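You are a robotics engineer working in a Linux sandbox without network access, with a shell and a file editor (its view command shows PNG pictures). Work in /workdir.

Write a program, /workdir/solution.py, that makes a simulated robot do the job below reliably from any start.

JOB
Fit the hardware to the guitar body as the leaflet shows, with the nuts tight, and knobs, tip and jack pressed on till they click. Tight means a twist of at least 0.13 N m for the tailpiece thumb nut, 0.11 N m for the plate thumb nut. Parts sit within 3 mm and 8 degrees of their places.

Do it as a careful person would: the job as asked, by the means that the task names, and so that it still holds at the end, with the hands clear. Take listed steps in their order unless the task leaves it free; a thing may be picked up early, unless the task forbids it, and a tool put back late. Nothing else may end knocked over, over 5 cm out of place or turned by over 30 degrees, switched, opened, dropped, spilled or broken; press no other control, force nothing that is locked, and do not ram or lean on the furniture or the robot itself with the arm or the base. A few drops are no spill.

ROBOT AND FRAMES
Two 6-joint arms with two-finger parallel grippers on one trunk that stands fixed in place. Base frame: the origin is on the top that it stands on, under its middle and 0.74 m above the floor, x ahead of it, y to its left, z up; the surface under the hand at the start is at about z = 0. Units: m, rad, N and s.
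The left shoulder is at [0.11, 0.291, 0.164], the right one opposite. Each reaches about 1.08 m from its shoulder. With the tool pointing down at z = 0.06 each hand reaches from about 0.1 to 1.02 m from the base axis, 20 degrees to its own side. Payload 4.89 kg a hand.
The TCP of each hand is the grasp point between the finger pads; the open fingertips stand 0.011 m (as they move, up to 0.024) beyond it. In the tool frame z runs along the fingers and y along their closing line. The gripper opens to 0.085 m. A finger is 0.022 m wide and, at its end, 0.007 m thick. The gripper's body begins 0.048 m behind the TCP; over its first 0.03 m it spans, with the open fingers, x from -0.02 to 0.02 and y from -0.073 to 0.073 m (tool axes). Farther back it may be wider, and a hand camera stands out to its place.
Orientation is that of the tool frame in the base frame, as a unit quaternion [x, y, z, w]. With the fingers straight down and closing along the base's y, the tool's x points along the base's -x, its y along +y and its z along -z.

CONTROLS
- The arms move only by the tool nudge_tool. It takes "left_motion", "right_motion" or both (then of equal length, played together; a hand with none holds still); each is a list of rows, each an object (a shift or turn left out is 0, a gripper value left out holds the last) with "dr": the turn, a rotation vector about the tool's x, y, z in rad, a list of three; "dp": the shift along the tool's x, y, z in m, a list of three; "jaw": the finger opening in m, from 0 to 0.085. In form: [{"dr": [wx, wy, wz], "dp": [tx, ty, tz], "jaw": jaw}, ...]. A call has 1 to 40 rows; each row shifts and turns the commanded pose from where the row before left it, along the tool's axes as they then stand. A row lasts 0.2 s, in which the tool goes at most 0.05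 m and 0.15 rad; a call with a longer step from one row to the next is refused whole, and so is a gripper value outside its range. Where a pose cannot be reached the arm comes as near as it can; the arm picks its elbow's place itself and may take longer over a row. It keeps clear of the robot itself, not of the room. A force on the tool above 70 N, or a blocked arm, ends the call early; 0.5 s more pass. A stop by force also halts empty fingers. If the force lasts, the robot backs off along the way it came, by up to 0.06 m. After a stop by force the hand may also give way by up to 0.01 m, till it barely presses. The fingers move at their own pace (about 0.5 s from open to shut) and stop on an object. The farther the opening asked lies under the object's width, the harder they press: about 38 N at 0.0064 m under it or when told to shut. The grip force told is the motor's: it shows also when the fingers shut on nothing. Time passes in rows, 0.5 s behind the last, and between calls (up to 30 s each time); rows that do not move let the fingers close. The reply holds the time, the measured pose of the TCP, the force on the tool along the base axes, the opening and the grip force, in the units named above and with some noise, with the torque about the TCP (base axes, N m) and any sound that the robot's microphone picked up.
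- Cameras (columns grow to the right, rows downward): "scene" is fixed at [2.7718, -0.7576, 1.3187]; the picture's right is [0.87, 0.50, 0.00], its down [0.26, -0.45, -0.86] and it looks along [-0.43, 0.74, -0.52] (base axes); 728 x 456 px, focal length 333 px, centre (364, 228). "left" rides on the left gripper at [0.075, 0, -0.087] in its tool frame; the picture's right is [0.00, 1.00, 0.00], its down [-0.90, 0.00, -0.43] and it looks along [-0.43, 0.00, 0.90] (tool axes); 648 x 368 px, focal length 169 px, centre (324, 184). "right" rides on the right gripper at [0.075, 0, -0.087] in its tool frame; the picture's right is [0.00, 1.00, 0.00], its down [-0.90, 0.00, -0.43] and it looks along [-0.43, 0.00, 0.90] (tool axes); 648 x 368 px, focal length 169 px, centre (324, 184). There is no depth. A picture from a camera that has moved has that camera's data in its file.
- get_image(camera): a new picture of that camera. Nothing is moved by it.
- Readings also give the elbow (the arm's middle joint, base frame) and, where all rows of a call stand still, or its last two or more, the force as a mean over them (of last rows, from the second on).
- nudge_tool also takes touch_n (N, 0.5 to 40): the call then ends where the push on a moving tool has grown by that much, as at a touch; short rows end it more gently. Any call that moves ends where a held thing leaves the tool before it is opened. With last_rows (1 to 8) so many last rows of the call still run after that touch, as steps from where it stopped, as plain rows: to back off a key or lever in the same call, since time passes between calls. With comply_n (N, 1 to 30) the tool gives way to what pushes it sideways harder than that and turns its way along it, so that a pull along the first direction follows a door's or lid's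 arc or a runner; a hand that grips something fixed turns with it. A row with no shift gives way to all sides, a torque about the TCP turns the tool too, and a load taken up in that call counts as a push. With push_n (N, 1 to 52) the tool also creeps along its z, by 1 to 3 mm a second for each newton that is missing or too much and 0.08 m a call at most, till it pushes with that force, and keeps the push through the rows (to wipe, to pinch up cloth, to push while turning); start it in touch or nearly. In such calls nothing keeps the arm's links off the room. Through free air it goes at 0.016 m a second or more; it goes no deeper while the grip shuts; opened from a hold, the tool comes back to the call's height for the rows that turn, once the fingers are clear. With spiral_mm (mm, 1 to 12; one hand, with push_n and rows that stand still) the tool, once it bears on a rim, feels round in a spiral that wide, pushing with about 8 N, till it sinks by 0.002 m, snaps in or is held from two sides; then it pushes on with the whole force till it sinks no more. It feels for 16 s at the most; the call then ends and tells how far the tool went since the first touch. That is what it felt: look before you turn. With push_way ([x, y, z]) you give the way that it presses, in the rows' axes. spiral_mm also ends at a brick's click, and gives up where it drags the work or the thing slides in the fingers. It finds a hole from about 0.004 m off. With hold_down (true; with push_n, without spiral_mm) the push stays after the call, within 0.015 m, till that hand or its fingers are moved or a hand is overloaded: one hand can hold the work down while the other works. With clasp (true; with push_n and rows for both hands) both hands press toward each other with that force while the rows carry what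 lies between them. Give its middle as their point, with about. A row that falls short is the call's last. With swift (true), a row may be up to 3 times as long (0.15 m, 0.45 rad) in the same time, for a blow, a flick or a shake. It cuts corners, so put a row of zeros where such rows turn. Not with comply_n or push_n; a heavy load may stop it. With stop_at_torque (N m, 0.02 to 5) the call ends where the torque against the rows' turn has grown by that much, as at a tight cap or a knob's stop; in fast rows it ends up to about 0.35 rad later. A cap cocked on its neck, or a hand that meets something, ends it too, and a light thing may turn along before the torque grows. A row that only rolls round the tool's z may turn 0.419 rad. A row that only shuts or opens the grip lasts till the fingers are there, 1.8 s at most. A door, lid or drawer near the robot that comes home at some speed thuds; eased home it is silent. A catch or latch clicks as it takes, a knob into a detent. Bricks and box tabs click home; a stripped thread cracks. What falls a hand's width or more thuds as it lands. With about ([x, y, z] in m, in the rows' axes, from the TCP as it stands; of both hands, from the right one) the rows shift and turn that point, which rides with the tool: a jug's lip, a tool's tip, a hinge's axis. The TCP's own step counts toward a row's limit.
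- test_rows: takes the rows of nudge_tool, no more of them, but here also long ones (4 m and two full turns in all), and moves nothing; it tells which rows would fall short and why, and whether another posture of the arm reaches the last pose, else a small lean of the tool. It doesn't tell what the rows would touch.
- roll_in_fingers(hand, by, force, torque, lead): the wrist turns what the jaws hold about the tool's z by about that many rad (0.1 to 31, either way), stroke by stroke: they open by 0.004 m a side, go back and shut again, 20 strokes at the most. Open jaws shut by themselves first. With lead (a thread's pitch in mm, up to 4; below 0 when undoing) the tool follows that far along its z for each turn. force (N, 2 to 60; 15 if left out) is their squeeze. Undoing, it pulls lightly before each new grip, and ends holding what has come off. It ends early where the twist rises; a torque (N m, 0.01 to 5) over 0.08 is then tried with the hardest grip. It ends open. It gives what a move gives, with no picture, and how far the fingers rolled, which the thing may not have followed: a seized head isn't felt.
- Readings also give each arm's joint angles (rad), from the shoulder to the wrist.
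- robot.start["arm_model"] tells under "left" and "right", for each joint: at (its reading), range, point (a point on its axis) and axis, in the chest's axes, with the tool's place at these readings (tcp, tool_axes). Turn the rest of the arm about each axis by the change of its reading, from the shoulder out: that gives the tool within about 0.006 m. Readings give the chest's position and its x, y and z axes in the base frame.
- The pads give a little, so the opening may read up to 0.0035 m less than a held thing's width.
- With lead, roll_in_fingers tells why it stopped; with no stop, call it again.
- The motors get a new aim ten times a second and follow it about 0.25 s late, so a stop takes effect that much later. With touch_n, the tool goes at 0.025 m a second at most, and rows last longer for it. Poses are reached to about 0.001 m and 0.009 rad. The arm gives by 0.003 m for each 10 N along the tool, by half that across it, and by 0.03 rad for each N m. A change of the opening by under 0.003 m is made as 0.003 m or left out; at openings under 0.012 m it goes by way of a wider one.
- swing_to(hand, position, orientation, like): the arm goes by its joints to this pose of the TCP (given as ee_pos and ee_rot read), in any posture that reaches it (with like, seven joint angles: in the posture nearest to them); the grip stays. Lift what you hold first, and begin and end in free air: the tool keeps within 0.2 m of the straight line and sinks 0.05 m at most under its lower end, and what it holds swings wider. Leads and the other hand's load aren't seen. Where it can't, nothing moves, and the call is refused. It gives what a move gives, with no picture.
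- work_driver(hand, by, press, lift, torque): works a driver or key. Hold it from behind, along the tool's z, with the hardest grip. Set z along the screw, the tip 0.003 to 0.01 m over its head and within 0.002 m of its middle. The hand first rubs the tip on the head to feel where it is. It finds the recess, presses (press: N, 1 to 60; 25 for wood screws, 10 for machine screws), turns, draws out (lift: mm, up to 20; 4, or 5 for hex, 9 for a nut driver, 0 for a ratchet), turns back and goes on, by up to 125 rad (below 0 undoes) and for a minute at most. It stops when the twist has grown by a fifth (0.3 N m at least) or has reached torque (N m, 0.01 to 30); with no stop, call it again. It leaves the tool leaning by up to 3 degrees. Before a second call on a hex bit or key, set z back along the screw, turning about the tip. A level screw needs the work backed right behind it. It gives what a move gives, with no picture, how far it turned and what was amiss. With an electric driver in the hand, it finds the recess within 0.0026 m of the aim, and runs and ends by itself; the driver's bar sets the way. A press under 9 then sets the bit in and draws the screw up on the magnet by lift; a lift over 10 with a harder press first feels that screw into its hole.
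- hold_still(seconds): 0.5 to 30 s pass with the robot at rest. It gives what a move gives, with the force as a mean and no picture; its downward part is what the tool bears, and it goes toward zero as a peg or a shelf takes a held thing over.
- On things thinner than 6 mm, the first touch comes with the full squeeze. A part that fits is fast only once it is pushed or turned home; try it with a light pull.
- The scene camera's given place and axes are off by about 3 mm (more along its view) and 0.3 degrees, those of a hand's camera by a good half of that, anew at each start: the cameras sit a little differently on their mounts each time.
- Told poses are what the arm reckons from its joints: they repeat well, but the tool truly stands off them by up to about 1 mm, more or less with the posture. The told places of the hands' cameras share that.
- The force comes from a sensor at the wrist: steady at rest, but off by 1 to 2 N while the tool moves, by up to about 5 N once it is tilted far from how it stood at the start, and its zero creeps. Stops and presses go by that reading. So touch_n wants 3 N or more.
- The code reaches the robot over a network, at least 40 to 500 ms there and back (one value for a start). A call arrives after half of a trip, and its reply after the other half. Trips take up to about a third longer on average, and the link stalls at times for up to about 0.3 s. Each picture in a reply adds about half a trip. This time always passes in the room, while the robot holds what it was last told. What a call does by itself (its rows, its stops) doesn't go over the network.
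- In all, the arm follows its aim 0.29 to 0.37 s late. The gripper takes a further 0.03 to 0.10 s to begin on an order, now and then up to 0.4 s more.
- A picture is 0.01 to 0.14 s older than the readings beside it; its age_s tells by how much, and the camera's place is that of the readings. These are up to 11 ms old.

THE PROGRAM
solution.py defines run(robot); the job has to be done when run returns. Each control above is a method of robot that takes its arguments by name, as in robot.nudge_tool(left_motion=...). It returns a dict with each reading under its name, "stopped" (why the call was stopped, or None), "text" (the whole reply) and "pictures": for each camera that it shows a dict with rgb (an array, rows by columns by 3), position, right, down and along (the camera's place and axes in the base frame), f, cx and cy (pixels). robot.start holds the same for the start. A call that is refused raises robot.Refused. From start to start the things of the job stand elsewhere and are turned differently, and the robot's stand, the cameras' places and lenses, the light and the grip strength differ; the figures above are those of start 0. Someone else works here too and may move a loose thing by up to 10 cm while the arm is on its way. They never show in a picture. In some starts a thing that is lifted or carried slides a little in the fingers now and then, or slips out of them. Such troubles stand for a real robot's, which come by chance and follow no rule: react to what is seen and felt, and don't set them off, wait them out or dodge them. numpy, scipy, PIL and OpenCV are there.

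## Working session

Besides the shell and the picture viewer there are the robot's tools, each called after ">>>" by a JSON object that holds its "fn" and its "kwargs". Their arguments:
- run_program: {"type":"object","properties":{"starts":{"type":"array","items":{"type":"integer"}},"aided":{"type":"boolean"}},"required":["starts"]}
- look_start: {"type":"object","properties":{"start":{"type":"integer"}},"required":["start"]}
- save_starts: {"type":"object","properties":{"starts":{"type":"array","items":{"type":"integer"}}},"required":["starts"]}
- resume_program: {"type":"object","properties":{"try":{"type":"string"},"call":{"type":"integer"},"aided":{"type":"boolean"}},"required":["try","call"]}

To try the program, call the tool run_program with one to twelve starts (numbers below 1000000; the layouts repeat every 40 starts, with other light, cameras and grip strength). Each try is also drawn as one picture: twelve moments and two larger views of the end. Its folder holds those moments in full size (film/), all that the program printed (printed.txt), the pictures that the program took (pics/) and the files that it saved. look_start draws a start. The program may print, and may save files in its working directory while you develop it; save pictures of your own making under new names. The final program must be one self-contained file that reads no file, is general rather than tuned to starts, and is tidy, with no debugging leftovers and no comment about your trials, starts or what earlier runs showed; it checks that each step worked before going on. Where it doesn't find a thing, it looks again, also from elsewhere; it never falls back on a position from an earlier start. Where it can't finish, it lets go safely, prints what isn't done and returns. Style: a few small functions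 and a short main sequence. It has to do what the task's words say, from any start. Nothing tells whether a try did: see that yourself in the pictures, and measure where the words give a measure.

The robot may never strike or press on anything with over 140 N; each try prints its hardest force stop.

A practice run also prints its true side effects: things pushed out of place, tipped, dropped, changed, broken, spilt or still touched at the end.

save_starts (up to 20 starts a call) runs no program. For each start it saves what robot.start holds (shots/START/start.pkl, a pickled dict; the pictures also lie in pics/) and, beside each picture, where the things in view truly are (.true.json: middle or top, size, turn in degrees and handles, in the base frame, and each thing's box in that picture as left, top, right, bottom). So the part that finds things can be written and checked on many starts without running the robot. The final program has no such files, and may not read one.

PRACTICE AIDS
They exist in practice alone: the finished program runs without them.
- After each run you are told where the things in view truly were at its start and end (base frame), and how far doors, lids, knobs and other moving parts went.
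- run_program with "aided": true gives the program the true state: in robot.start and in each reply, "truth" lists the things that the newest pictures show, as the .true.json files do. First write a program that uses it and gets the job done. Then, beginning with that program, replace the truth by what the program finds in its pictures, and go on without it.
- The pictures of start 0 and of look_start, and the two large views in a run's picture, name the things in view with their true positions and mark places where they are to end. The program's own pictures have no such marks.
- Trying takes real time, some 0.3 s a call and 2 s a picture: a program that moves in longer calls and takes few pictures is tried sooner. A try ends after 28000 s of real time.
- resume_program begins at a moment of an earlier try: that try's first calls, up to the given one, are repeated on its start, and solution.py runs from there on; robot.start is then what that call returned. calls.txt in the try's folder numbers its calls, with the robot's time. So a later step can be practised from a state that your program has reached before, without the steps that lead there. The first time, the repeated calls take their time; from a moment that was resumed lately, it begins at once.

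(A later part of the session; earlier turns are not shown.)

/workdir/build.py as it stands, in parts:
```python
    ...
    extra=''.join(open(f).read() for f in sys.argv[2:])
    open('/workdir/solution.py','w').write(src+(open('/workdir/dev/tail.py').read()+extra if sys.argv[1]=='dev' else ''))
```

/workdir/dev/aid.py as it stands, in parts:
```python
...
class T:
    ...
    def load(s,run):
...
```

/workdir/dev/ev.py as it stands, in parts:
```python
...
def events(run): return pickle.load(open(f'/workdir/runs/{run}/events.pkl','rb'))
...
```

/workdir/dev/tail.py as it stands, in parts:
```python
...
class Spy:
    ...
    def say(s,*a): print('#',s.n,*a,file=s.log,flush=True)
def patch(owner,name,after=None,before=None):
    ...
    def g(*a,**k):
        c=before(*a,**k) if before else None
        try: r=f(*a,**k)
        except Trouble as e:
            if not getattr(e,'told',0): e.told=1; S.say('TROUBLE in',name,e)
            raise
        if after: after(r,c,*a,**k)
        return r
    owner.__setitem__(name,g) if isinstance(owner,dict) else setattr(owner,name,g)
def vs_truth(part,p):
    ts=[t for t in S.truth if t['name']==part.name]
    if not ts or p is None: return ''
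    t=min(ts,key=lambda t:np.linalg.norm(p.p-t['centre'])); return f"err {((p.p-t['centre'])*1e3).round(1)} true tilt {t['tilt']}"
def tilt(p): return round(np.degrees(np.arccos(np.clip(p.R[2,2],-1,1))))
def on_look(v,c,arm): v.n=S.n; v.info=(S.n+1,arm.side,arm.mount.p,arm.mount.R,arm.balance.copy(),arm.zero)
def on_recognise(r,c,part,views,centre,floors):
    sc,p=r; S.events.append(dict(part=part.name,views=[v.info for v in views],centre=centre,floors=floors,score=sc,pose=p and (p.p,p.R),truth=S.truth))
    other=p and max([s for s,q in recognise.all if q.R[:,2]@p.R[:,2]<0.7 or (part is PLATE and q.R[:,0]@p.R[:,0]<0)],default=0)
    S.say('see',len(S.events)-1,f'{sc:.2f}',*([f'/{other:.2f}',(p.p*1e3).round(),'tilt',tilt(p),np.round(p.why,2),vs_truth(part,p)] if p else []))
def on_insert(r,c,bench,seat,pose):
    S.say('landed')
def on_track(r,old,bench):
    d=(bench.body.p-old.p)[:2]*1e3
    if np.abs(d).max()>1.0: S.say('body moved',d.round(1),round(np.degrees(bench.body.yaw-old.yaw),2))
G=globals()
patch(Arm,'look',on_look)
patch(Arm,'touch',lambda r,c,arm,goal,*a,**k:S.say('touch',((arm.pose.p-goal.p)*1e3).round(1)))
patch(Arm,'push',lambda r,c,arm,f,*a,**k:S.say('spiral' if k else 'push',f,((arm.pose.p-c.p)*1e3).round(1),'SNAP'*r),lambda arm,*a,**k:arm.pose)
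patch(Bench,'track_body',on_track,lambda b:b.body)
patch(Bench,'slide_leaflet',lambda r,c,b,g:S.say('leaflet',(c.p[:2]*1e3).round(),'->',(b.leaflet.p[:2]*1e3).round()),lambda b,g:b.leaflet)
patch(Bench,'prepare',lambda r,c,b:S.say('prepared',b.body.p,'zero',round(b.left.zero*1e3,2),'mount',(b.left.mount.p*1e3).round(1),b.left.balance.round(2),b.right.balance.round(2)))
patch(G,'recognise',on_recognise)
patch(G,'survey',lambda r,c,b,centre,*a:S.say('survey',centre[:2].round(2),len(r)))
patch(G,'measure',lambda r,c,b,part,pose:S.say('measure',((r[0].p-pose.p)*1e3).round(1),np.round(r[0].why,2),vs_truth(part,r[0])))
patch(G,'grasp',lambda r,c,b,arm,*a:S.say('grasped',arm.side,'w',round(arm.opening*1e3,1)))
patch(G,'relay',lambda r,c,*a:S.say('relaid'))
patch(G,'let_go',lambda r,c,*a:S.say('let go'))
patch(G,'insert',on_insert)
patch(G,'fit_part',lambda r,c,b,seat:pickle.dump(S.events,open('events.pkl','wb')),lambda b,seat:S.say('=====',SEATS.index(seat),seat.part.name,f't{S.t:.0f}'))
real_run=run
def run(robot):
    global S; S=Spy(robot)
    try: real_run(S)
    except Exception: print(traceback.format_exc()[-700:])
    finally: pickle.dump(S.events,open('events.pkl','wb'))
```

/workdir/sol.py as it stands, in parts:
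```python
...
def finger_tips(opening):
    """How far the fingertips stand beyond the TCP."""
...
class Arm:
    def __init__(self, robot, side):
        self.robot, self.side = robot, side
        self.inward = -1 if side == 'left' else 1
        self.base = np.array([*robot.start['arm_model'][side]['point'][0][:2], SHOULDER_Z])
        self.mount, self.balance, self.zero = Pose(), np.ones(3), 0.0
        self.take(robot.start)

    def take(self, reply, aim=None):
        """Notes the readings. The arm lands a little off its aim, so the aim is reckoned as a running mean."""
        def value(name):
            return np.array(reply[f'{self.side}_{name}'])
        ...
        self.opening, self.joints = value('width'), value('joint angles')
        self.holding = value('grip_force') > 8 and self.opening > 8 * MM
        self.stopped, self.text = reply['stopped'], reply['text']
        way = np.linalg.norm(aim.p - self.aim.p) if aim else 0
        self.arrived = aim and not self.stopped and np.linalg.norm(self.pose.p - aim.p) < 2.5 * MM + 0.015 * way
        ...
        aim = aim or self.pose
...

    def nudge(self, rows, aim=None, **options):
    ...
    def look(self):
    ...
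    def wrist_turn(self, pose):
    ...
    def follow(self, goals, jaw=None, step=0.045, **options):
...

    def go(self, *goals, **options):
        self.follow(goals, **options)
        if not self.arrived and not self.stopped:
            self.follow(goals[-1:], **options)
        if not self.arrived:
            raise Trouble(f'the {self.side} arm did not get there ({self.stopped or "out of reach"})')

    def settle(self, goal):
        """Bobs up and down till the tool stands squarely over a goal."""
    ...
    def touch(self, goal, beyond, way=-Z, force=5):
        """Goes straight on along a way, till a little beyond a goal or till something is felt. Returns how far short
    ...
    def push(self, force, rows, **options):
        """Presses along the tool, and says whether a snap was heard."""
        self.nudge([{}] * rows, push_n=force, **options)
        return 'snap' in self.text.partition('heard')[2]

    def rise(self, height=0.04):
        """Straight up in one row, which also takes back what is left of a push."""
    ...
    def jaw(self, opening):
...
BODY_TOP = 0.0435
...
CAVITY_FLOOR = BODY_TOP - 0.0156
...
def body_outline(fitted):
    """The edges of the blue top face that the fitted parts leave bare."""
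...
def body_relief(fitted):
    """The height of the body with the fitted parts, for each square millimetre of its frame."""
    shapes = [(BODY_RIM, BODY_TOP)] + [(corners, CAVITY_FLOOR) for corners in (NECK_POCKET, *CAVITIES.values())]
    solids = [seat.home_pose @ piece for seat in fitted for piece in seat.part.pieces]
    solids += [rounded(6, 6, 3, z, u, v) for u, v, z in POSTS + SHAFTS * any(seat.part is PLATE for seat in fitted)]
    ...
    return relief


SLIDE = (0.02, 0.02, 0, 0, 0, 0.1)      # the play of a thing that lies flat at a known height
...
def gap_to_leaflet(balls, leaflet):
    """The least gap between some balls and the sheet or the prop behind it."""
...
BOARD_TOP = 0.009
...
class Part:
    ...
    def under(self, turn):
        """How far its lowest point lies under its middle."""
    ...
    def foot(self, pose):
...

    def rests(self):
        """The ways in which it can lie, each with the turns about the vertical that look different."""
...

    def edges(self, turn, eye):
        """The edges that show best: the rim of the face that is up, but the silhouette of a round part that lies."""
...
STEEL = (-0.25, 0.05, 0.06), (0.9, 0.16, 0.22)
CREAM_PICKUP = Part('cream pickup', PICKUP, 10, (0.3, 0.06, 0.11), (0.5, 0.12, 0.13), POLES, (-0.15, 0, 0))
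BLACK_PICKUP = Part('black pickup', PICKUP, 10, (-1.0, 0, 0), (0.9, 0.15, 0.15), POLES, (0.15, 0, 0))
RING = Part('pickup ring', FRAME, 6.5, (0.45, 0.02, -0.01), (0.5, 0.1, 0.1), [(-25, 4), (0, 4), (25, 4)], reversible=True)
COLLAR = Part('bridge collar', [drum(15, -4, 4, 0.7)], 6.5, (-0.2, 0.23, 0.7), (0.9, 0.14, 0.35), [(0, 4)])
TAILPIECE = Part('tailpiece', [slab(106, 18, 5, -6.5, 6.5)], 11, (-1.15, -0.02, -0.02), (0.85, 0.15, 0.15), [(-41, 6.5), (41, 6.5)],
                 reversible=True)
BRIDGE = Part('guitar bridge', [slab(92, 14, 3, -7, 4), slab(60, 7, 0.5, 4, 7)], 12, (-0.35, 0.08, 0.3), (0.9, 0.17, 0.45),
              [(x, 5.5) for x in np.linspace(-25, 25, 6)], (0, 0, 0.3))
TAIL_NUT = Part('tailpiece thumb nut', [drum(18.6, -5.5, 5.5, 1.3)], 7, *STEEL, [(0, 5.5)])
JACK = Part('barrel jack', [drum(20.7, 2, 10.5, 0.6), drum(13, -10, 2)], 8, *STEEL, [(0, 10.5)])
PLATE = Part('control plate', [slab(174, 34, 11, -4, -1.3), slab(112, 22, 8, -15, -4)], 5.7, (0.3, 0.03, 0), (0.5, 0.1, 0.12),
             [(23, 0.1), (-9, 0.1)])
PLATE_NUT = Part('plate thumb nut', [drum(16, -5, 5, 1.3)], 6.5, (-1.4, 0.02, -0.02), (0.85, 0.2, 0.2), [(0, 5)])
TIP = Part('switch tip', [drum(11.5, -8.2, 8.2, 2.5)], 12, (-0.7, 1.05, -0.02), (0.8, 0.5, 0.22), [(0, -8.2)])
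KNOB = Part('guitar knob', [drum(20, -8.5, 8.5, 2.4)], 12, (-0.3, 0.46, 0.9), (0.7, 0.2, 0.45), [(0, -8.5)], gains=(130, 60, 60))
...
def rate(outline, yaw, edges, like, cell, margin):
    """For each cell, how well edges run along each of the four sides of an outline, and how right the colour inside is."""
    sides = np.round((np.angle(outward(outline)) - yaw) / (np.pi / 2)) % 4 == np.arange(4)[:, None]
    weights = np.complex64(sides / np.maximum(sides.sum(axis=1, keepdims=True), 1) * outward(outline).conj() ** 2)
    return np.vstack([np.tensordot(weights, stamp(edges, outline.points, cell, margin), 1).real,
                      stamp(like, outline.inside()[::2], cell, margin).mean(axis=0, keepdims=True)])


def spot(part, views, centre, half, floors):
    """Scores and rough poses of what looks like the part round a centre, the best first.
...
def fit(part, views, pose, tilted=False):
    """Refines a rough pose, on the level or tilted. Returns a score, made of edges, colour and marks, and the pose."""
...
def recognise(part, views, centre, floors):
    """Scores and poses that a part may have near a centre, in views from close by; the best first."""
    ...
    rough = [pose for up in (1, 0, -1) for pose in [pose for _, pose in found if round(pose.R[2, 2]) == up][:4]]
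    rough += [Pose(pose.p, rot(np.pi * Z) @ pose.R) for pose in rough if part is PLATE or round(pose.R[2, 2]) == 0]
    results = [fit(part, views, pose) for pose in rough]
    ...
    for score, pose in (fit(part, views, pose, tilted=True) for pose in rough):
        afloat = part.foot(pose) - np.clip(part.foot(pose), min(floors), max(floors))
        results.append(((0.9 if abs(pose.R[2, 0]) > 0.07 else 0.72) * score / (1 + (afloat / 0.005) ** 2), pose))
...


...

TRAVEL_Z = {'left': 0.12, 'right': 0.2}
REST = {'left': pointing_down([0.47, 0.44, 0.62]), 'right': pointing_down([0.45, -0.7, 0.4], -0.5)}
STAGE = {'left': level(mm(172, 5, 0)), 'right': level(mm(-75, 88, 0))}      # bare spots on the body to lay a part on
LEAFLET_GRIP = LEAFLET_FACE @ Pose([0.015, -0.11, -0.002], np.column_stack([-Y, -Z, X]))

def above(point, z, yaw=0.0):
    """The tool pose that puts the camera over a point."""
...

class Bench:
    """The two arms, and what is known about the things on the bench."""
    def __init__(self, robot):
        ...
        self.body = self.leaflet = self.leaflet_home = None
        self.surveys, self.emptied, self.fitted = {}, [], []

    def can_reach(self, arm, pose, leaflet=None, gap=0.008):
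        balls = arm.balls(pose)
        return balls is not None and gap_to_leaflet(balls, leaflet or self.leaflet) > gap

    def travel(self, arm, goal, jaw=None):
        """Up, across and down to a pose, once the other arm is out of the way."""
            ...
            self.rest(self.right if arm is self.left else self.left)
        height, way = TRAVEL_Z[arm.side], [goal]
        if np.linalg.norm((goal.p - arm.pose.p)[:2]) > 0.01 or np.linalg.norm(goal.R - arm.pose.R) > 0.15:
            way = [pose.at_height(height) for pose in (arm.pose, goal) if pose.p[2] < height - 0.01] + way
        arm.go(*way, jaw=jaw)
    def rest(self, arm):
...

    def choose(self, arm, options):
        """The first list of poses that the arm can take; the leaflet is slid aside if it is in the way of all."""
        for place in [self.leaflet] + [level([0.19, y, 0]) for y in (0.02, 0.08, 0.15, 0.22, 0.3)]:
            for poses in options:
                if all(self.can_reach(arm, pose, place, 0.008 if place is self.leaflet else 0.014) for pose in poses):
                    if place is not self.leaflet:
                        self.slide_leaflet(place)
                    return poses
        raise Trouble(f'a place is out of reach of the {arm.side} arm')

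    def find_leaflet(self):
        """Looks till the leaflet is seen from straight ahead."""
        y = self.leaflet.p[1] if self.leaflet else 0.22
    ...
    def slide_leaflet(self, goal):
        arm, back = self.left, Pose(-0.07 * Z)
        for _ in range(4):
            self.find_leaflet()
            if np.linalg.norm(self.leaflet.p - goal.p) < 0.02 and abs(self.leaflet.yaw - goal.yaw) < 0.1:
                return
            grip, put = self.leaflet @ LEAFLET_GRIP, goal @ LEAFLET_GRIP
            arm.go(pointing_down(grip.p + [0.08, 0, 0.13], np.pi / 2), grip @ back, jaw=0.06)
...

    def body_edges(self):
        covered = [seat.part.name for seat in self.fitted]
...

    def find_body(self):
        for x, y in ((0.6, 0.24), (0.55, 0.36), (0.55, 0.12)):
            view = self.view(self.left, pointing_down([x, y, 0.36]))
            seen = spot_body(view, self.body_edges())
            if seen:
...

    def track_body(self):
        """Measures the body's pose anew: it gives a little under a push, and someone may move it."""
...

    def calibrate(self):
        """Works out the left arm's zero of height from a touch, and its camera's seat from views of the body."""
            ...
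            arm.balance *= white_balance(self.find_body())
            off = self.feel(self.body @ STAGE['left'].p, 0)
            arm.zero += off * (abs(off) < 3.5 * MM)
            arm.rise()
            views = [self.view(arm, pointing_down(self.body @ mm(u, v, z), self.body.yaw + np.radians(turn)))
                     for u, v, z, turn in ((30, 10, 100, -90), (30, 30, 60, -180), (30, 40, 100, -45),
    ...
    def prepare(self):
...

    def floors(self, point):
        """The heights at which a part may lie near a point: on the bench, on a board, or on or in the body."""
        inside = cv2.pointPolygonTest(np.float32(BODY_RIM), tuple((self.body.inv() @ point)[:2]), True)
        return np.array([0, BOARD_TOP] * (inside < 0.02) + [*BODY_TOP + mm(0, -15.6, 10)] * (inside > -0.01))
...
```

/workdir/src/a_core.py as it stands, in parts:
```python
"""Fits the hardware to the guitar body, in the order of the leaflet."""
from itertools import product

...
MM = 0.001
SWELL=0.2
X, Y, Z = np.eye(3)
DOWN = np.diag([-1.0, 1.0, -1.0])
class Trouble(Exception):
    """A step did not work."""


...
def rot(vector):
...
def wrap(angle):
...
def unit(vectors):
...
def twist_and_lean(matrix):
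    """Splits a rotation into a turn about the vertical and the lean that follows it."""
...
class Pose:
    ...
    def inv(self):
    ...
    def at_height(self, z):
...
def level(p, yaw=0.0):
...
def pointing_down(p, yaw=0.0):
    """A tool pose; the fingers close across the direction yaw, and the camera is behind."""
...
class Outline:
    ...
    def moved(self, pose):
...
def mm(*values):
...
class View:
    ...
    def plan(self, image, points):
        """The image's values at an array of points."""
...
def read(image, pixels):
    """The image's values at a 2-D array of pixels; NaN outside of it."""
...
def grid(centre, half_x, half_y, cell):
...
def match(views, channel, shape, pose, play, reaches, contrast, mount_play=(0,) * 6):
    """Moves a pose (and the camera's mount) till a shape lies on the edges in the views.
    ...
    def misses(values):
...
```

View /workdir/pics/m.png

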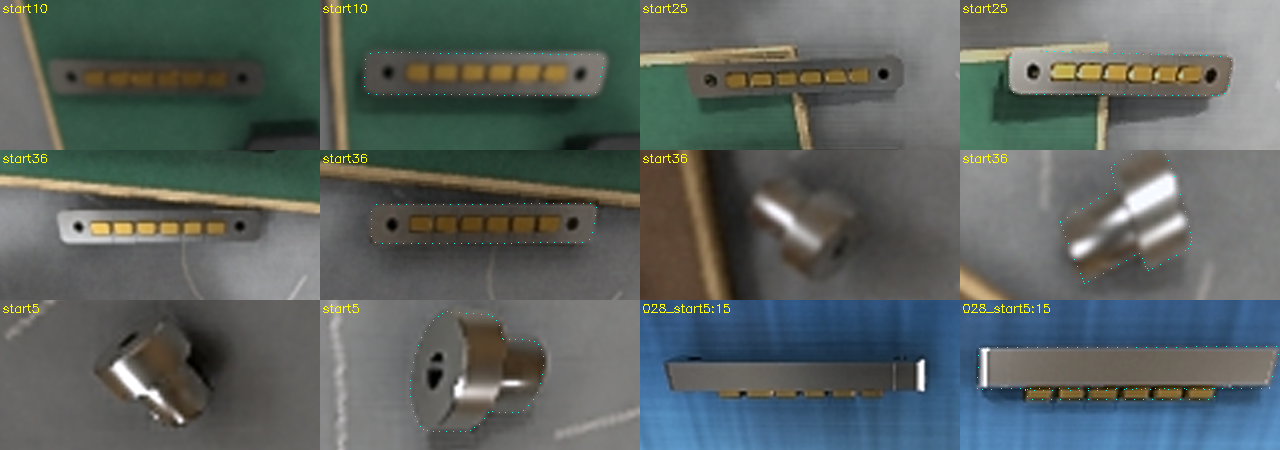

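```bash
cd /workdir && python3 - <<'E'
s=open('src/a_core.py').read()
s=s.replace("[SWELL]","[0.2]").replace("SWELL=0.2\n","")
s=s.replace('''    """A step did not work."""
''','''    """A step did not work. If a part was dropped, place tells where."""

    def __init__(self, text, place=None):
        super().__init__(text)
        self.place = place
''')
open('src/a_core.py','w').write(s)

s=open('src/b_arm.py').read()
s=s.replace("self.mount, self.balance, self.zero = Pose(), np.ones(3), 0.0","self.mount, self.balance, self.zero, self.fastened = Pose(), np.ones(3), 0.0, False")
s=s.replace("self.opening > 8 * MM\n        self.stopped, self.text = reply['stopped'], reply['text']\n","self.opening > 4 * MM\n        self.stopped = reply['stopped']\n        self.fastened |= 'snap' in reply['text'].partition('heard')[2]\n")
s=s.replace('''    def go(self, *goals, **options):
        self.follow(goals, **options)
        if not self.arrived and not self.stopped:
            self.follow(goals[-1:], **options)
''','''    def go(self, *goals, **options):
        carrying = self.holding and options.get('jaw') is None
        self.follow(goals, **options)
        if not self.arrived and not self.stopped:
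            self.follow(goals[-1:], **options)
        if carrying and not self.holding:
            raise Trouble('a part slipped from the fingers', Pose(self.pose.p, self.pose.R @ DOWN))
''')
s=s.replace('''        """Presses along the tool, and says whether a snap was heard."""
        self.nudge([{}] * rows, push_n=force, **options)
        return 'snap' in self.text.partition('heard')[2]
''','''        self.nudge([{}] * rows, push_n=force, **options)
''')
open('src/b_arm.py','w').write(s)

s=open('src/d_parts.py').read()
s=s.replace('''    def rests(self):''','''    def standing(self, pose, floor):
        """A pose set upright on a floor."""
        return level([*pose.p[:2], floor + self.under(np.eye(3))], pose.yaw)

    def rests(self):''')
s=s.replace('''    rough += [Pose(pose.p, rot(np.pi * Z)''','''    rough += [part.standing(pose, part.foot(pose)) for pose in rough if pose.R[2, 2] < -0.7]
    rough += [Pose(pose.p, rot(np.pi * Z)''')
s=s.replace("min(floors), max(floors))","min(floors), max(floors) + 0.005)")
s=s.replace("(0.9, 0.14, 0.35), [(0, 4)])","(0.9, 0.14, 0.35), [(0, 4)], reversible=True)").replace("*STEEL, [(0, 5.5)])","*STEEL, [(0, 5.5)], reversible=True)").replace("(0.85, 0.2, 0.2), [(0, 5)])","(0.85, 0.2, 0.2), [(0, 5)], reversible=True)")
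open('src/d_parts.py','w').write(s)

s=open('src/e_bench.py').read()
s=s.replace("TRAVEL_Z = {'left': 0.12, 'right': 0.2}","TRAVEL_Z = 0.12")
s=s.replace("LEAFLET_GRIP =","ASIDE = level([0.19, 0.02, 0])      # where the leaflet leaves the left arm free\nLEAFLET_GRIP =")
s=s.replace('''        self.surveys, self.emptied, self.fitted = {}, [], []
''','''        self.surveys, self.emptied, self.misses = {}, [], []
        self.note([])

    def note(self, fitted):
        self.fitted, self.outline, self.relief = fitted, body_outline(fitted), body_relief(fitted)

    def ground(self, points):
        """The height of the body and its fitted parts under some points; 0 beside it."""
        cells = np.clip(np.round((self.body.inv() @ points) / MM).astype(int) + 300, 0, 599)
        return self.relief[cells[..., 0], cells[..., 1]]

    def floors(self, point):
        """The heights at which a part may lie near a point."""
        heights, counts = np.unique(self.ground(grid(point, 0.03, 0.03, 3 * MM)), return_counts=True)
        floors = heights[counts > 12]
        return np.append(floors, BOARD_TOP) if floors[0] == 0 else floors
''')
s=s.replace("height, way = TRAVEL_Z[arm.side], [goal]","way = [goal]").replace("pose.at_height(height) for pose in (arm.pose, goal) if pose.p[2] < height - 0.01","pose.at_height(TRAVEL_Z) for pose in (arm.pose, goal) if pose.p[2] < TRAVEL_Z - 0.01")
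a=s.index("    def choose"); b=s.index("    def find_leaflet")
s=s[:a]+'''    def choose(self, arm, options):
        """The first list of poses that the arm can take, with the leaflet slid out of its way."""
        places = [ASIDE] if arm is self.left else [self.leaflet, ASIDE + 0.1 * Y, ASIDE + 0.25 * Y]
        for place in places:
            if not arm.holding and any(all(self.can_reach(arm, pose, place) for pose in poses) for poses in options):
                self.slide_leaflet(place)
            for poses in options:
                if all(self.can_reach(arm, pose, self.leaflet) for pose in poses):
                    return poses
        raise Trouble(f'a place is out of reach of the {arm.side} arm')

'''+s[b:]
s=s.replace('''    def can_reach(self, arm, pose, leaflet=None, gap=0.008):
        balls = arm.balls(pose)
        return balls is not None and gap_to_leaflet(balls, leaflet or self.leaflet) > gap

''','')
s=s.replace("self.can_reach(","can_reach(")
s=s.replace('''class Bench:''','''def can_reach(arm, pose, leaflet):
    balls = arm.balls(pose)
    return balls is not None and gap_to_leaflet(balls, leaflet) > 0.008


class Bench:''')
s=s.replace('''        for _ in range(4):
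            self.find_leaflet()
            if np.linalg.norm(self.leaflet.p - goal.p) < 0.02 and abs(self.leaflet.yaw - goal.yaw) < 0.1:
                return
''','''        for _ in range(6):
            if np.linalg.norm(self.leaflet.p - goal.p) < 0.02 and abs(self.leaflet.yaw - goal.yaw) < 0.1:
                return
            self.find_leaflet()
''')
s=s.replace('''np.pi / 2))
        raise Trouble('the leaflet could not be slid')''','''np.pi / 2))
            self.find_leaflet()
        raise Trouble('the leaflet could not be slid')''')
a=s.index("    def body_edges"); b=s.index("    def find_body")
s=s[:a]+s[b:]
s=s.replace("self.body_edges()","self.outline")
a=s.index("    def track_body"); b=s.index("    def calibrate")
s=s[:a]+'''    def match_body(self, view):
        return match([view], blueness, lambda eye: self.outline, self.body, SLIDE, (5, 3, 2, 2), 12)[:2]

    def track_body(self):
        """Measures the body's pose anew: it gives a little under a push, and someone may move it."""
        for _ in range(3):
            poses = [[above(self.body @ mm(40, 20, 0), BODY_TOP + z, self.body.yaw - np.pi / 2)] for z in (0.09, 0.13)]
            pose, share = self.match_body(self.view(self.left, *self.choose(self.left, poses)))
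            if share > 0.6:
                self.body = pose
                return
            self.find_body()
        raise Trouble('the guitar body could not be measured')

    def feel(self, point, yaw, forces=()):
        """Touches down on a point with shut fingers, and presses with each of the forces till a snap is heard.
        Returns how much higher it lay than was thought."""
        arm = self.left
        goal, = self.choose(arm, [[pointing_down(point + finger_tips(0) * Z, a)] for a in sorted(wrap(yaw + np.array([0, np.pi])), key=abs)])
        self.travel(arm, goal + 0.025 * Z, jaw=0)
        arm.touch(goal, 4 * MM)
        for force in forces:
            if not arm.fastened:
                arm.push(force, 8)
        height = arm.pose.p[2] - goal.p[2]
        arm.rise()
        return height

'''+s[b:]
s=s.replace("            arm.rise()\n            views","            views")
s=s.replace("        self.find_leaflet()\n        self.calibrate()","        self.find_leaflet()\n        self.slide_leaflet(ASIDE)\n        self.calibrate()")
s=s[:s.index('''
    def floors(self, point):
        """The heights at which a part may lie near a point: on''')]
open('src/e_bench.py','w').write(s)
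E
cat > src/f_find.py <<'E'


# ---------------------------------------------------------------- finding a part

LOOK_Z = {'left': 0.09, 'right': 0.13}
SURVEY_Z = {'left': 0.16, 'right': 0.2}


def near(point, others, distance=0.014):
    return sum(np.linalg.norm((point - other)[:2]) < distance for other in others)


def arm_for(bench, point):
    left = point[1] > bench.body.p[1] - 0.2 and can_reach(bench.left, pointing_down([point[0] + 0.01, point[1], 0.04]), ASIDE)
    return bench.left if left or point[1] > bench.body.p[1] + 0.1 else bench.right


def look_height(bench, arm, point):
    return max(LOOK_Z[arm.side], 0.125 * (bench.floors(point).max() > BOARD_TOP))


def is_loose(bench, part, pose):
    """Whether a part could lie at a pose: neither within the body or a fitted part, nor in the air."""
    inside = part.edges(pose.R, 0.25 * pose.R[2]).moved(pose).inside()
    ground = bench.ground(inside)
    return np.median(inside[:, 2] - ground) > 3.5 * MM and part.foot(pose) < ground.max() + 0.022


def survey(bench, centre, xs, ys):
    """Views from above, on a grid round a centre."""
    arm, views = arm_for(bench, centre), []
    z = SURVEY_Z[arm.side] + BODY_TOP * (min(bench.floors(centre)) > 0 and arm is bench.left)
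    for x, y in [(x, y) for row, y in enumerate(ys) for x in xs[::(-1) ** row]]:
        with suppress(Trouble):
            views.append(bench.view(arm, *bench.choose(arm, [[above(centre + [x, y, 0], z, yaw)] for yaw in (0, 1.5, -1.5)])))
    return views


def sightings(bench, part, views, centre, half, emptied=()):
    """Rough poses of what looks like the part in an area, the likeliest first."""
    floors = [0, BOARD_TOP] + [CAVITY_FLOOR, BODY_TOP, BODY_TOP + 0.012] * int(abs(centre[1] - bench.body.p[1]) < 0.33)
    known, poses = list(emptied), []
    for _, pose in spot(part, views, centre, half, floors)[:200] if views else []:
        if not near(pose.p, known) and is_loose(bench, part, pose):
            known.append(pose.p)
            poses.append(pose)
    return poses[:10 if part is JACK else 5]


def round_about(bench, part, last):
    """Rough poses at and round the place where a part was last."""
    yield last
    bench.track_body()
    yield from sightings(bench, part, survey(bench, last.p, (-0.05, 0.05), (-0.06, 0.06)), last.p, (0.14, 0.16))


def candidates(bench, part, last):
    """Groups of rough poses at which to look for a part: where it was last, where its kind is laid out, everywhere."""
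    home, away = (-0.38, 0.35) if part in (CREAM_PICKUP, BLACK_PICKUP, RING, TAILPIECE, BRIDGE) else (0.35, -0.38)
    if last:
        yield round_about(bench, part, last)
    if home in bench.surveys:
        yield sightings(bench, part, *bench.surveys[home], (0.29, 0.21), bench.emptied)
    for side in (home, 0, 1.5 * home, away):
        if side != home:
            bench.track_body()
        centre = np.array([0.56, bench.body.p[1] + side, 0])
        bench.surveys[side] = survey(bench, centre, (-0.18, -0.02, 0.14), (-0.075, 0.075)), centre
        yield sightings(bench, part, *bench.surveys[side], (0.29, 0.21))


def view_pair(bench, arm, point, yaw, shift):
    """Two views from either side of a point, with the pictures' long side along yaw if the arm can reach that."""
    yaws = [a for turn in (2, 1, 3, 0) for a in sorted(wrap(yaw + turn * np.pi / 4 + np.array([0, np.pi])), key=abs)]
    options = [[above(point, look_height(bench, arm, point), a) @ Pose(0.01 * X + side * shift) for side in (1, -1)] for a in yaws]
    return [bench.view(arm, pose) for pose in bench.choose(arm, options)]


def best_loose(bench, part, views, rough):
    """The best score and pose of a loose part near a rough pose; where grasps keep failing, it counts for less."""
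    floors = bench.floors(rough.p)
    own = min(part.foot(rough), floors.max() + 0.015)
    floors = np.append(floors, own) if abs(floors - own).min() > 3 * MM else floors
    for score, pose in recognise(part, views, rough.p, floors):
        if is_loose(bench, part, pose):
            return score / (1 + (near(pose.p, [grip.p for grip in bench.misses], part.size[0] / 2 + 0.01) > 4)), pose
    return 0, None


def inspect(bench, part, rough):
    """Looks closely at a place. Returns the score and pose of the part that lies there."""
    arm, score, pose = arm_for(bench, rough.p), 0, None
    with suppress(Trouble):
        views = view_pair(bench, arm, rough.p, np.pi / 2 if part.round else rough.yaw, mm(25, 50, 0))
        score, pose = best_loose(bench, part, views, rough)
        if score > 0.2 and part.round and abs(pose.R[2, 2]) < 0.7:
            views += view_pair(bench, arm, pose.p, np.arctan2(pose.R[1, 2], pose.R[0, 2]), mm(0, 110, 0))
            score, pose = best_loose(bench, part, views, pose)
    return score, pose


def find(bench, part, last):
    """The pose of a loose part of this kind, or None. A doubtful sighting is taken only if there is no better."""
    best = 0.22, None
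    for group in candidates(bench, part, last):
        for rough in group:
            best = max(best, inspect(bench, part, rough), key=lambda result: result[0])
            if best[0] > 0.52:
                break
        if best[0] > 0.36:
            break
    return best[1]


def floor_under(bench, part, pose):
    return min(bench.floors(pose.p), key=lambda z: abs(pose.p[2] - part.under(np.eye(3)) - z))


def measure(bench, part, pose):
    """The exact pose of a part that stands on the level, and the view from straight above that gave it."""
    pose = part.standing(pose, floor_under(bench, part, pose))
    yaws = [0, 1, -1] if part.round else sorted(wrap(pose.yaw + np.array([1, -1]) * np.pi / 2), key=abs)
    options = [[above(pose.p, look_height(bench, bench.left, pose.p), yaw)] for yaw in yaws]
    view = bench.view(bench.left, *bench.choose(bench.left, options))
    score, pose = fit(part, [view], pose)
    if score < 0.3:
        raise Trouble(f'the {part.name} is no longer where it was seen')
    return pose, view


def clear_yaws(part, pose, view):
    """Directions in which to take a round part, those with the barest ground for the fingers first."""
    yaws = np.radians(np.arange(-90, 90, 15))
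    finger = grid([0, part.size[1] / 2 + 0.013, 0], 0.013, 0.008, 0.002).reshape(-1, 3)
    ground = np.array([view.plan(view.colours, level(pose.p, yaw) @ np.vstack([finger, -finger])) for yaw in yaws])
    odd = np.linalg.norm((ground - np.nanmedian(ground, axis=(0, 1))) * [1, 2, 2], axis=2)
    return yaws[np.argsort(np.nan_to_num(np.clip(odd - 0.4, 0, 0.5)).mean(axis=1) + 0.003 * abs(yaws))]
E
sed -i 's/^from itertools import product/from contextlib import suppress\nfrom itertools import product/' src/a_core.py
cat > src/g_hold.py <<'E'


# ---------------------------------------------------------------- handling a part

class Grip(Pose):
    """A tool pose at which the fingers reach down by depth from a point of a frame, on either side of a width."""

    def __init__(self, frame, top, depth, width, lean=0.0):
        pose = frame @ Pose(top - depth * Z, rot(-lean * Y) @ DOWN) @ Pose(-finger_tips(width) * Z)
        super().__init__(pose.p, pose.R)
        self.depth, self.width = depth, width


def plain_grip(part, frame):
    return Grip(frame, part.top * Z, part.depth, part.size[1])


def footing(part, pose):
    """Frames that lie square with a part, with z up and x along it."""
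    if not part.round:
        turn, yaws = max((pose.R @ rot(quarter * np.pi / 2 * X) for quarter in range(4)), key=lambda R: R[2, 2]), (0, 180)
    elif abs(pose.R[2, 2]) > 0.7:
        turn, yaws = np.eye(3), (0, 30, -30, 60, -60, 90)
    else:
        across = unit(np.cross(Z, pose.R[:, 2]))
        turn, yaws = np.column_stack([pose.R[:, 2], across, np.cross(pose.R[:, 2], across)]), (0, 180, 90, -90)
    return [Pose(pose.p, turn @ rot(np.radians(yaw) * Z)) for yaw in yaws]


def blocked(bench, grip, gap):
    """How deep fingers that come down with this gap on either side would sink into the body or its fitted parts."""
    section = mm((1, 0), (4, 0), (7, 0)).tolist() + (mm((5, 0), (8.5, 0), (16, 25), (28, 43)) + [gap, 0]).tolist()
    points = grip @ [[x, side * (grip.width / 2 + out), finger_tips(grip.width) - up]
                     for x in np.linspace(-0.012, 0.012, 7) for side in (-1, 1) for out, up in section]
    return max(0, (bench.ground(points) - points[:, 2]).max())


def hindrance(bench, grip):
    """0 for a free grip; more if it is blocked, or has failed before."""
    missed = near(grip.p, [miss.p for miss in bench.misses if abs(miss.R[:, 1] @ grip.R[:, 1]) > 0.9], 5 * MM)
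    return 2 * missed + min(int(2 * blocked(bench, grip, 2.5 * MM) / (grip.depth - 2.5 * MM)), 5)


def relaying(bench, arm, part, pose):
    """Pairs of tool poses that take a part and lay it on a stage, those that turn it towards upright first.

    A round part is taken with the hand leaning a little and put down with the hand almost level. A long one is taken
    by its upper edge and put down on its lower edge, past the point at which it topples.
    """
    at_tail = arm is bench.left and not near(pose.p, [bench.body @ TAIL_STAGE.p], 0.04)
    turning, plain = [], []
    for frame in footing(part, pose):
        held = frame.inv() @ pose
        corners, up = held @ part.corners, held.R[:, 2]
        high, (length, width, height) = corners.max(axis=0), np.ptp(corners, axis=0)
        top = high - [length / 2, width / 2, 0]

        def laid(grip, stage, turn):
            return [grip, bench.body @ stage @ Pose(-(corners @ turn[2]).min() * Z, turn) @ frame.inv() @ grip]

        spans = [(0, width)] + [(side * 0.0215, 0.007) for side in (-1, 1) if part is RING and up[2] > 0.7]
        for (y, span), x in product(spans, (0, -0.35 * length, 0.35 * length)):
            grip = Grip(frame, top + [x, y, 0], part.depth if up[2] > 0.7 else min(height - 2 * MM, 0.02), span)
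            plain.append(laid(grip, TAIL_STAGE if at_tail else NECK_STAGE, rot((at_tail and not part.round) * -np.pi / 2 * Z)))
        if arm is bench.right or up[2] > 0.7:
            continue
        if not part.round:
            turns = [rot(np.radians(55) * Y) @ rot(side * np.pi / 2 * Z) for side in (-1, 1)]
            grip = Grip(frame, top, (4 if height < 0.02 else 7) * MM, width)
            turning += [laid(grip, TAIL_STAGE, turn) for turn in turns if turn[2] @ up > -0.7 or part.reversible]
        elif abs(up[1]) < 0.7 and (up[0] < 0.7 or part.reversible):
            grip = Grip(frame, high - [12 * MM, width / 2, 0], height - 4 * MM, width, np.radians(15))
            turning += [laid(grip, TAIL_STAGE, rot(yaw * Z) @ rot(np.pi / 2 * Y)) for yaw in np.radians([-10, -25, -40])]
    options = (sorted(turning, key=lambda poses: abs(arm.wrist_turn(poses[1])) > 1.6)
               + sorted(plain, key=lambda poses: max(abs(arm.wrist_turn(p)) for p in poses) > 2))
    return sorted(options, key=lambda poses: hindrance(bench, poses[0]))


def close_on(bench, arm, grip):
    """Feels down round a part and closes the fingers on it."""
    gap = min((7 * MM if grip.width > 0.03 else 5 * MM, 2.5 * MM), key=lambda gap: blocked(bench, grip, gap) // MM)
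    bench.travel(arm, grip @ Pose(-(0.028 + blocked(bench, grip, gap)) * Z), jaw=grip.width + 2 * gap)
    if arm.touch(grip, 0, way=grip.R[:, 2]) < grip.depth - 2.5 * MM:
        arm.jaw(grip.width - 9 * MM)
    if not arm.holding or not -3.5 * MM < arm.opening - grip.width < 2.5 * MM:
        give_up(bench, arm, grip, 'the fingers did not close on a part')


def give_up(bench, arm, grip, why):
    bench.misses.append(grip)
    release(arm)
    raise Trouble(why)


def pick_up(bench, arm, grip, pose):
    """Lifts a part, unless it is stuck. Returns the tool's pose as it took hold."""
    close_on(bench, arm, grip)
    taken = arm.pose
    arm.follow([arm.aim + 0.016 * Z], step=4 * MM, touch_n=12)
    if arm.stopped and arm.holding:
        arm.go(taken)
    if arm.pose.p[2] < taken.p[2] + 5 * MM or not arm.holding:
        give_up(bench, arm, grip, 'a part did not come up with the fingers')
    bench.emptied.append(pose.p)
    bench.left.fastened = False
    return taken


def release(arm):
    if arm.holding:
        arm.jaw(arm.opening + 0.008)
    arm.rise()


def put_down(bench, arm, goal):
    """Lowers a part till it touches, and lets it go; from a hand that leans sideways it is left to topple."""
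    bench.travel(arm, goal + 0.025 * Z)
    arm.touch(goal, 0.05)
    if abs(goal.R[2, 1]) > 0.7:
        arm.go(arm.aim + 1.2 * MM * Z, jaw=arm.opening + 3.5 * MM)
        arm.go(arm.aim + unit(goal.R[:, 2] * [-1, -1, 0]) * 0.03, step=3 * MM, jaw=arm.opening)
    release(arm)


def relay(bench, part, pose):
    """Moves a part to a stage, upright or nearer to upright than it was. Returns where it should lie now."""
    arm = arm_for(bench, pose.p)
    take, put = bench.choose(arm, relaying(bench, arm, part, pose))
    pick_up(bench, arm, take, pose)
    put_down(bench, arm, put)
    pose = put @ take.inv() @ pose
    return pose.at_height(BODY_TOP + part.under(pose.R))


def let_go(bench):
    """Lays down whatever a hand still holds, and returns its place."""
    for arm, stage in ((bench.left, TAIL_STAGE @ level(0 * Z, -np.pi / 2)), (bench.right, NECK_STAGE)):
        if arm.holding:
            arm.rise()
            if arm is bench.left:
                bench.track_body()
            place = bench.body @ stage
            put_down(bench, arm, pointing_down(place.p + 0.045 * Z, place.yaw))
            return place + 0.01 * Z
E
git -C /workdir status >/dev/null 2>&1; rm src/g_fit.py; cat > src/h_fit.py <<'E'


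# ---------------------------------------------------------------- fitting

def stands_ready(bench, part, pose):
    """Whether the left hand can fit a part from where it is."""
    upright = part.standing(pose, floor_under(bench, part, pose))
    return (arm_for(bench, pose.p) is bench.left and abs(pose.p[2] - upright.p[2]) < 5 * MM
            and pose.R[2, 2] > np.cos(np.radians(7)) and abs(pose.R[2, 0]) < 0.06
            and any(hindrance(bench, plain_grip(part, frame)) == 0 for frame in footing(part, upright)))


def hover(bench, seat, put):
    """Brings the hand over a pose in the body's frame, and sees to it that the body is still where it was."""
    bench.travel(bench.left, (bench.body @ put).at_height(TRAVEL_Z))
    body, share = bench.match_body(bench.left.look())
    if share < 0.5 or np.linalg.norm(body @ put.p - bench.body @ put.p) > 2 * MM:
        bench.track_body()
        bench.travel(bench.left, (bench.body @ put).at_height(TRAVEL_Z))
    bench.left.settle(bench.body @ put + (seat.rise + 8 * MM) * Z)


def insert(bench, seat, pose):
    """Takes a part that stands upright, lowers it onto its seat and lets it go. Returns where it should lie now."""
    arm, part = bench.left, seat.part
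    pose, view = measure(bench, part, pose)
    frames = [level(pose.p, yaw) for yaw in clear_yaws(part, pose, view)] if part.round else footing(part, pose)
    options = [[plain_grip(part, frame), plain_grip(part, bench.body @ seat.landing @ level(0 * Z, turn))] for frame in frames
               for turn in ([frame.yaw - pose.yaw] if part is PLATE else [0, np.pi])]
    options.sort(key=lambda poses: (hindrance(bench, poses[0]), sum(abs(arm.wrist_turn(p)) > 2 for p in poses)))
    take, put = bench.choose(arm, options)
    put = bench.body.inv() @ put @ Pose((take.inv() @ pick_up(bench, arm, take, pose).p) * [1, 0, 1])
    hover(bench, seat, put)
    put = bench.body @ put
    short = arm.touch(put, 3 * MM)
    on_rim = short > seat.rise - 1.5 * MM
    if on_rim and arm.holding:
        arm.push(10, 3, spiral_mm=3)
        on_rim = not arm.stopped
    elif short > MM and arm.holding:
        arm.touch(put, 3 * MM, force=10)
    if arm.holding and arm.pose.p[2] - put.p[2] > (1.5 * MM if on_rim else 8 * MM):
        raise Trouble(f'the {part.name} did not go onto its seat')
    release(arm)
    return bench.body @ seat.landing


def feel_top(bench, seat, forces=()):
    """How far the part on a seat stands above its home, at the worse of its ends, after presses with these forces."""
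    bench.track_body()
    home = bench.body @ seat.home
    return max((bench.feel(home @ [x, 0, seat.part.top], home.yaw, forces) for x in {-seat.probe, seat.probe}), key=abs)


def press(bench, seat, proud):
    """Presses a part harder and harder till it clicks."""
    feel_top(bench, seat, (15, 25, 35, 45, 52))


def screw(bench, seat, proud):
    """Runs a nut down its stud till it is tight, and tries it with a twist."""
    arm = bench.left
    if proud < 1.5 * MM:
        return
    close_on(bench, arm, plain_grip(seat.part, level(bench.body @ seat.home.p + proud * Z)))
    lowest = arm.pose.p[2] - proud + MM
    for _ in range(6):
        arm.take(arm.robot.roll_in_fingers(hand='left', by=31, torque=0.2, lead=0.8))
        stopped = arm.stopped
        arm.go(pointing_down([*arm.pose.p[:2], max(arm.pose.p[2], lowest)], twist_and_lean(arm.pose.R @ DOWN)[0]))
        if stopped:
            arm.jaw(0)
            arm.nudge([{'dr': [0, 0, 0.05]}] * 6, stop_at_torque=0.15)
            arm.fastened = bool(arm.stopped)
            if arm.fastened:
                break
    release(arm)


class Seat:
    """Where a part goes, from measures in mm in the body's frame.

    Its top ends at the height top. It meets the rim of its seat, goes on freely by rise, and is then fastened over the
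    way drive. Its height is felt at the distance probe to either side.
    """

    def __init__(self, part, u, v, yaw, top, rise, drive=0, fasten=None, probe=0):
        self.part, self.fasten = part, fasten
        self.rise, self.drive, self.probe = mm(rise, drive, probe)
        self.home = level(mm(u, v, top) - part.top * Z, np.radians(yaw))
        self.landing = self.home + self.drive * Z


SEATS = [Seat(CREAM_PICKUP, -86, 0, 90, 12.4, 15.6),
         Seat(BLACK_PICKUP, 0, 0, 90, 12.4, 15.6),
         *(Seat(RING, u, 0, 90, 8.2, 12.4, probe=56) for u in (0, -86)),
         *(Seat(COLLAR, 46, v, 90, 8.2, 21, probe=15) for v in (-37, 37)),
         Seat(TAILPIECE, 96, 0, 90, 16.2, 22.5),
         Seat(BRIDGE, 46, 0, 90, 22, 13),
         *(Seat(TAIL_NUT, 96, v, 90, 27.5, 3.5, 5.7, screw) for v in (-41, 41)),
         Seat(JACK, 151.1, -75.2, 90, 9.4, 6.2, 4.9, press),
         Seat(PLATE, 76, 97, 180, 2.7, 11, probe=91.5),
         *(Seat(PLATE_NUT, u, 97, 0, 12.8, 3.4, 4.8, screw) for u in (0, 152)),
         Seat(TIP, 28, 97, 0, 24.6, 5.5, 5.8, press),
         *(Seat(KNOB, u, 97, 0, 22.6, 11, 1.3, press) for u in (56, 88, 120))]


def make_fast(bench, seat):
    """Feels for the part on its seat, and fastens it if it lies there. Returns whether it is home and fast."""
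    proud = feel_top(bench, seat)
    if proud > seat.drive + 1.3 * MM:
        proud = feel_top(bench, seat, [12])
    if seat.fasten and not bench.left.fastened and -1.3 * MM < proud < seat.drive + 1.5 * MM:
        seat.fasten(bench, seat, proud)
        proud = feel_top(bench, seat)
    return abs(proud) < 1.3 * MM and (bench.left.fastened or not seat.fasten)


def fit_part(bench, seat):
    """Finds, fits and checks one part, and goes on from where it is if that fails."""
    part, last, troubles = seat.part, None, 0
    bench.misses, bench.left.fastened = [], False
    for _ in range(25):
        try:
            if troubles:
                last = let_go(bench) or last
                bench.track_body()
            if last and near(last.p, [bench.body @ seat.home.p]) and make_fast(bench, seat):
                return bench.note(bench.fitted + [seat])
            last = find(bench, part, last)
            if not last:
                break
            last = insert(bench, seat, last) if troubles % 4 < 3 and stands_ready(bench, part, last) else relay(bench, part, last)
            troubles = 0
        except Trouble as trouble:
            print(f'Trying again: {trouble}.')
            last, troubles = trouble.place or last, troubles + 1
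    raise Trouble(f'the {part.name} could not be found or fitted')


def check_loose_parts(bench):
    """Feels once more for the parts that nothing holds down, and puts them back if they have been disturbed."""
    for seat in SEATS:
        if seat.part in (CREAM_PICKUP, BLACK_PICKUP, RING, BRIDGE) and not make_fast(bench, seat):
            bench.note([other for other in bench.fitted if other is not seat])
            fit_part(bench, seat)


def tidy_up(bench):
    let_go(bench)
    if bench.leaflet:
        bench.slide_leaflet(bench.leaflet_home)
    bench.rest(bench.left)
    bench.rest(bench.right)


def run(robot):
    bench = Bench(robot)
    try:
        bench.prepare()
        for seat in SEATS:
            fit_part(bench, seat)
        check_loose_parts(bench)
    except Trouble as trouble:
        print(f'Stopped: {trouble}.')
    try:
        tidy_up(bench)
    except Trouble as trouble:
        print(f'Not tidied up: {trouble}.')
    missing = [seat.part.name for seat in SEATS if seat not in bench.fitted]
    print(f'Not fitted: {", ".join(missing)}.' if missing else 'All parts are fitted and checked.')
E
python3 - <<'E'
s=open('/workdir/src/e_bench.py').read()
s=s.replace("STAGE = {'left': level(mm(172, 5, 0)), 'right': level(mm(-75, 88, 0))}      # bare","TAIL_STAGE, NECK_STAGE = level(mm(172, 5, 0)), level(mm(-75, 88, 0))      # bare").replace("STAGE['left']","TAIL_STAGE")
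open('/workdir/src/e_bench.py','w').write(s)
s=open('/workdir/src/c_body.py').read().replace("seat.home_pose","seat.home"); open('/workdir/src/c_body.py','w').write(s)
s=open('/workdir/dev/tail.py').read()
a=s.index("def on_look"); 
s=s[:a]+'''def on_look(v,c,arm): v.n=S.n; v.info=(S.n+1,arm.side,arm.mount.p,arm.mount.R,arm.balance.copy(),arm.zero)
def on_recognise(r,c,part,views,centre,floors): S.last=(r,floors)
def on_best(r,c,b,part,views,rough):
    sc,p=r; al,floors=S.last
    S.events.append(dict(part=part.name,views=[v.info for v in views],centre=rough.p,floors=floors,score=sc,pose=p and (p.p,p.R),truth=S.truth,body=(b.body.p,b.body.R),fitted=len(b.fitted)))
    other=p and max([s for s,q in al if q.R[:,2]@p.R[:,2]<0.7 or (part is PLATE and q.R[:,0]@p.R[:,0]<0)],default=0)
    S.say('see',len(S.events)-1,f'{sc:.2f}',*([f'/{other:.2f}',((b.body.inv()@p.p)*1e3).round(),'tilt',tilt(p),np.round(p.why,1) if sc<0.6 else '',vs_truth(part,p)] if p else []))
def on_sight(r,c,b,part,views,centre,half,*a):
    S.sights.append(dict(part=part.name,views=[v.info for v in views],centre=centre,half=half,poses=[(p.p,p.R) for p in r],body=(b.body.p,b.body.R),fitted=len(b.fitted),truth=[t for v in views for t in v.truth if t['name']==part.name]))
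    ts=[t for v in views for t in v.truth if t['name']==part.name]
    S.say('sight',len(S.sights)-1,''.join('+' if any(np.linalg.norm((p.p-t['centre'])[:2])<0.02 for t in ts) else '-' for p in r))
def on_track(r,old,bench):
    d=(bench.body.p-old.p)[:2]*1e3
    if np.abs(d).max()>2.0: S.say('body moved',d.round(1),round(np.degrees(bench.body.yaw-old.yaw),2))
def on_match(r,c,b,v):
    if b.left.holding: S.say('check',round(r[1],2),((r[0].p-b.body.p)[:2]*1e3).round(1))
def on_look2(v,c,arm): on_look(v,c,arm); v.truth=S.truth
def dump(*a): pickle.dump(S.events,open('events.pkl','wb')); pickle.dump(S.sights,open('sights.pkl','wb'))
G=globals()
patch(Arm,'look',on_look2)
patch(Arm,'touch',lambda r,c,arm,goal,*a,**k:S.say('touch',round(r*1e3,1)))
patch(Arm,'push',lambda r,c,arm,f,*a,**k:S.say('spiral' if k else 'push',f,((arm.pose.p-c.p)*1e3).round(1),'found' if k and arm.stopped else ''),lambda arm,*a,**k:arm.pose)
patch(Bench,'track_body',on_track,lambda b:b.body)
patch(Bench,'match_body',on_match)
patch(Bench,'slide_leaflet',lambda r,c,b,g:c is b.leaflet or S.say('leaflet',(c.p[:2]*1e3).round(),'->',(b.leaflet.p[:2]*1e3).round()),lambda b,g:b.leaflet)
patch(Bench,'prepare',lambda r,c,b:S.say('prepared',b.body.p,'zero',round(b.left.zero*1e3,2),'mount',(b.left.mount.p*1e3).round(1)))
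patch(G,'recognise',on_recognise)
patch(G,'best_loose',on_best)
patch(G,'sightings',on_sight)
patch(G,'measure',lambda r,c,b,part,pose:S.say('measure',round(r[0].why[0],2)))
patch(G,'pick_up',lambda r,c,b,arm,g,p:S.say('pick',arm.side[0],round(arm.opening*1e3,1),'at',((p.inv()@(g@(finger_tips(g.width)*Z)))*1e3).round()))
patch(G,'relay',lambda r,c,*a:S.say('relaid'))
patch(G,'let_go',lambda r,c,*a:r and S.say('let go'))
patch(G,'insert',lambda r,c,*a:S.say('landed'))
patch(G,'make_fast',lambda r,c,*a:S.say('HOME' if r else 'not home'))
patch(G,'fit_part',dump,lambda b,seat:S.say('=====',SEATS.index(seat),seat.part.name,f't{S.t:.0f}'))
strict_fit=fit_part
def fit_part(bench,seat):
    try: strict_fit(bench,seat)
    except Trouble as t: print('GAVE UP',t); let_go(bench)
real_run=run
def run(robot):
    global S,print; S=Spy(robot); S.sights=[]; import builtins
    print=lambda *a,**k: None if str(a[0]).startswith('Trying') else builtins.print(*a,**k)
    try: real_run(S)
    except Exception: print(traceback.format_exc()[-700:])
    finally: dump()
'''
s=s.replace("""f"err {((p.p-t['centre'])*1e3).round(1)} true tilt {t['tilt']}\"""","""f"e{((p.p-t['centre'])*1e3).round()} tt{t['tilt']}\"""")
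s=s.replace("S.say('TROUBLE in',name,e)","S.say('TROUBLE',e,(arm_place(e) if e.place else ''))").replace("def vs_truth","def arm_place(e): return (e.place.p*1e3).round()\ndef vs_truth")
open('/workdir/dev/tail.py','w').write(s)
E
python3 build.py dev && python3 -m pyflakes sol.py; cat > dev/t10.py <<'E'
from ev import *
class R: start=pickle.load(open('/workdir/shots/0/start.pkl','rb'))
b=Bench(R); b.body=level([0.57,0.3,BODY_TOP],np.pi/2); b.leaflet=ASIDE; b.note(SEATS)
cv2.imwrite('/workdir/pics/m.png',np.hstack([np.uint8(body_relief(f)/0.075*255)[40:520,120:480] for f in ([],SEATS[:3],SEATS)]))
b.note(SEATS[:3])
print(b.floors(b.body@mm(0,50,0)),b.floors(b.body@mm(300,0,0)))
p=b.body@Pose(mm(-43,20,11),rot(np.pi/2*Z)@rot(0.25*X))
for o in relaying(b,b.left,RING,p)[:5]: print(hindrance(b,o[0]),((p.inv()@o[0].p)*1e3).round(),o[0].width,((b.body.inv()@o[1].p)*1e3).round())
for part,R_ in ((BRIDGE,rot(np.pi/2*X)),(RING,rot(np.pi/2*X)),(KNOB,rot(np.pi/2*X)),(COLLAR,rot(np.pi/2*X)),(JACK,rot(np.pi*X)),(CREAM_PICKUP,rot(np.pi*X)),(KNOB,np.eye(3))):
    p=b.body@Pose(mm(-75,88,0)+part.under(R_)*Z,R_); o=b.choose(b.left,relaying(b,b.left,part,p)); q=o[1]@o[0].inv()@p
    print(part.name,hindrance(b,o[0]),(o[1].R[:,2]).round(2),q.R[:,2].round(2),round((part.foot(q)-BODY_TOP)*1e3,1),stands_ready(b,part,p),is_loose(b,part,p))
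E
cd dev && python3 t10.py
```

```text
[0.0435 0.0517 0.0559] [0.    0.009]
0 [ 0. 21. 22.] 0.007 [151.   5.  26.]
0 [35. 21. 22.] 0.007 [150.  40.  26.]
0 [-35.  21.  22.] 0.007 [151. -30.  26.]
0 [ 0. 21. 22.] 0.007 [193.   5.  26.]
0 [-35.  21.  22.] 0.007 [193.  40.  26.]
guitar bridge 0 [-0.   -0.82 -0.57] [ 0.   -0.57  0.82] 0.0 False True
pickup ring 0 [-0.   -0.82 -0.57] [ 0.   -0.57  0.82] 0.0 False True
guitar knob 0 [ 0.  0. -1.] [0. 1. 0.] 0.0 False True
bridge collar 0 [-0.17 -0.95 -0.26] [ 0.  0. -1.] -0.0 False True
barrel jack 0 [-0.17 -0.95 -0.26] [-0.17 -0.98 -0.  ] 0.0 False True
cream pickup 0 [-0.   -0.82 -0.57] [-0.   -0.82 -0.57] 0.0 False True
guitar knob 0 [ 0.  0. -1.] [0. 0. 1.] 0.0 True True
python3.13: No module named pyflakes
```

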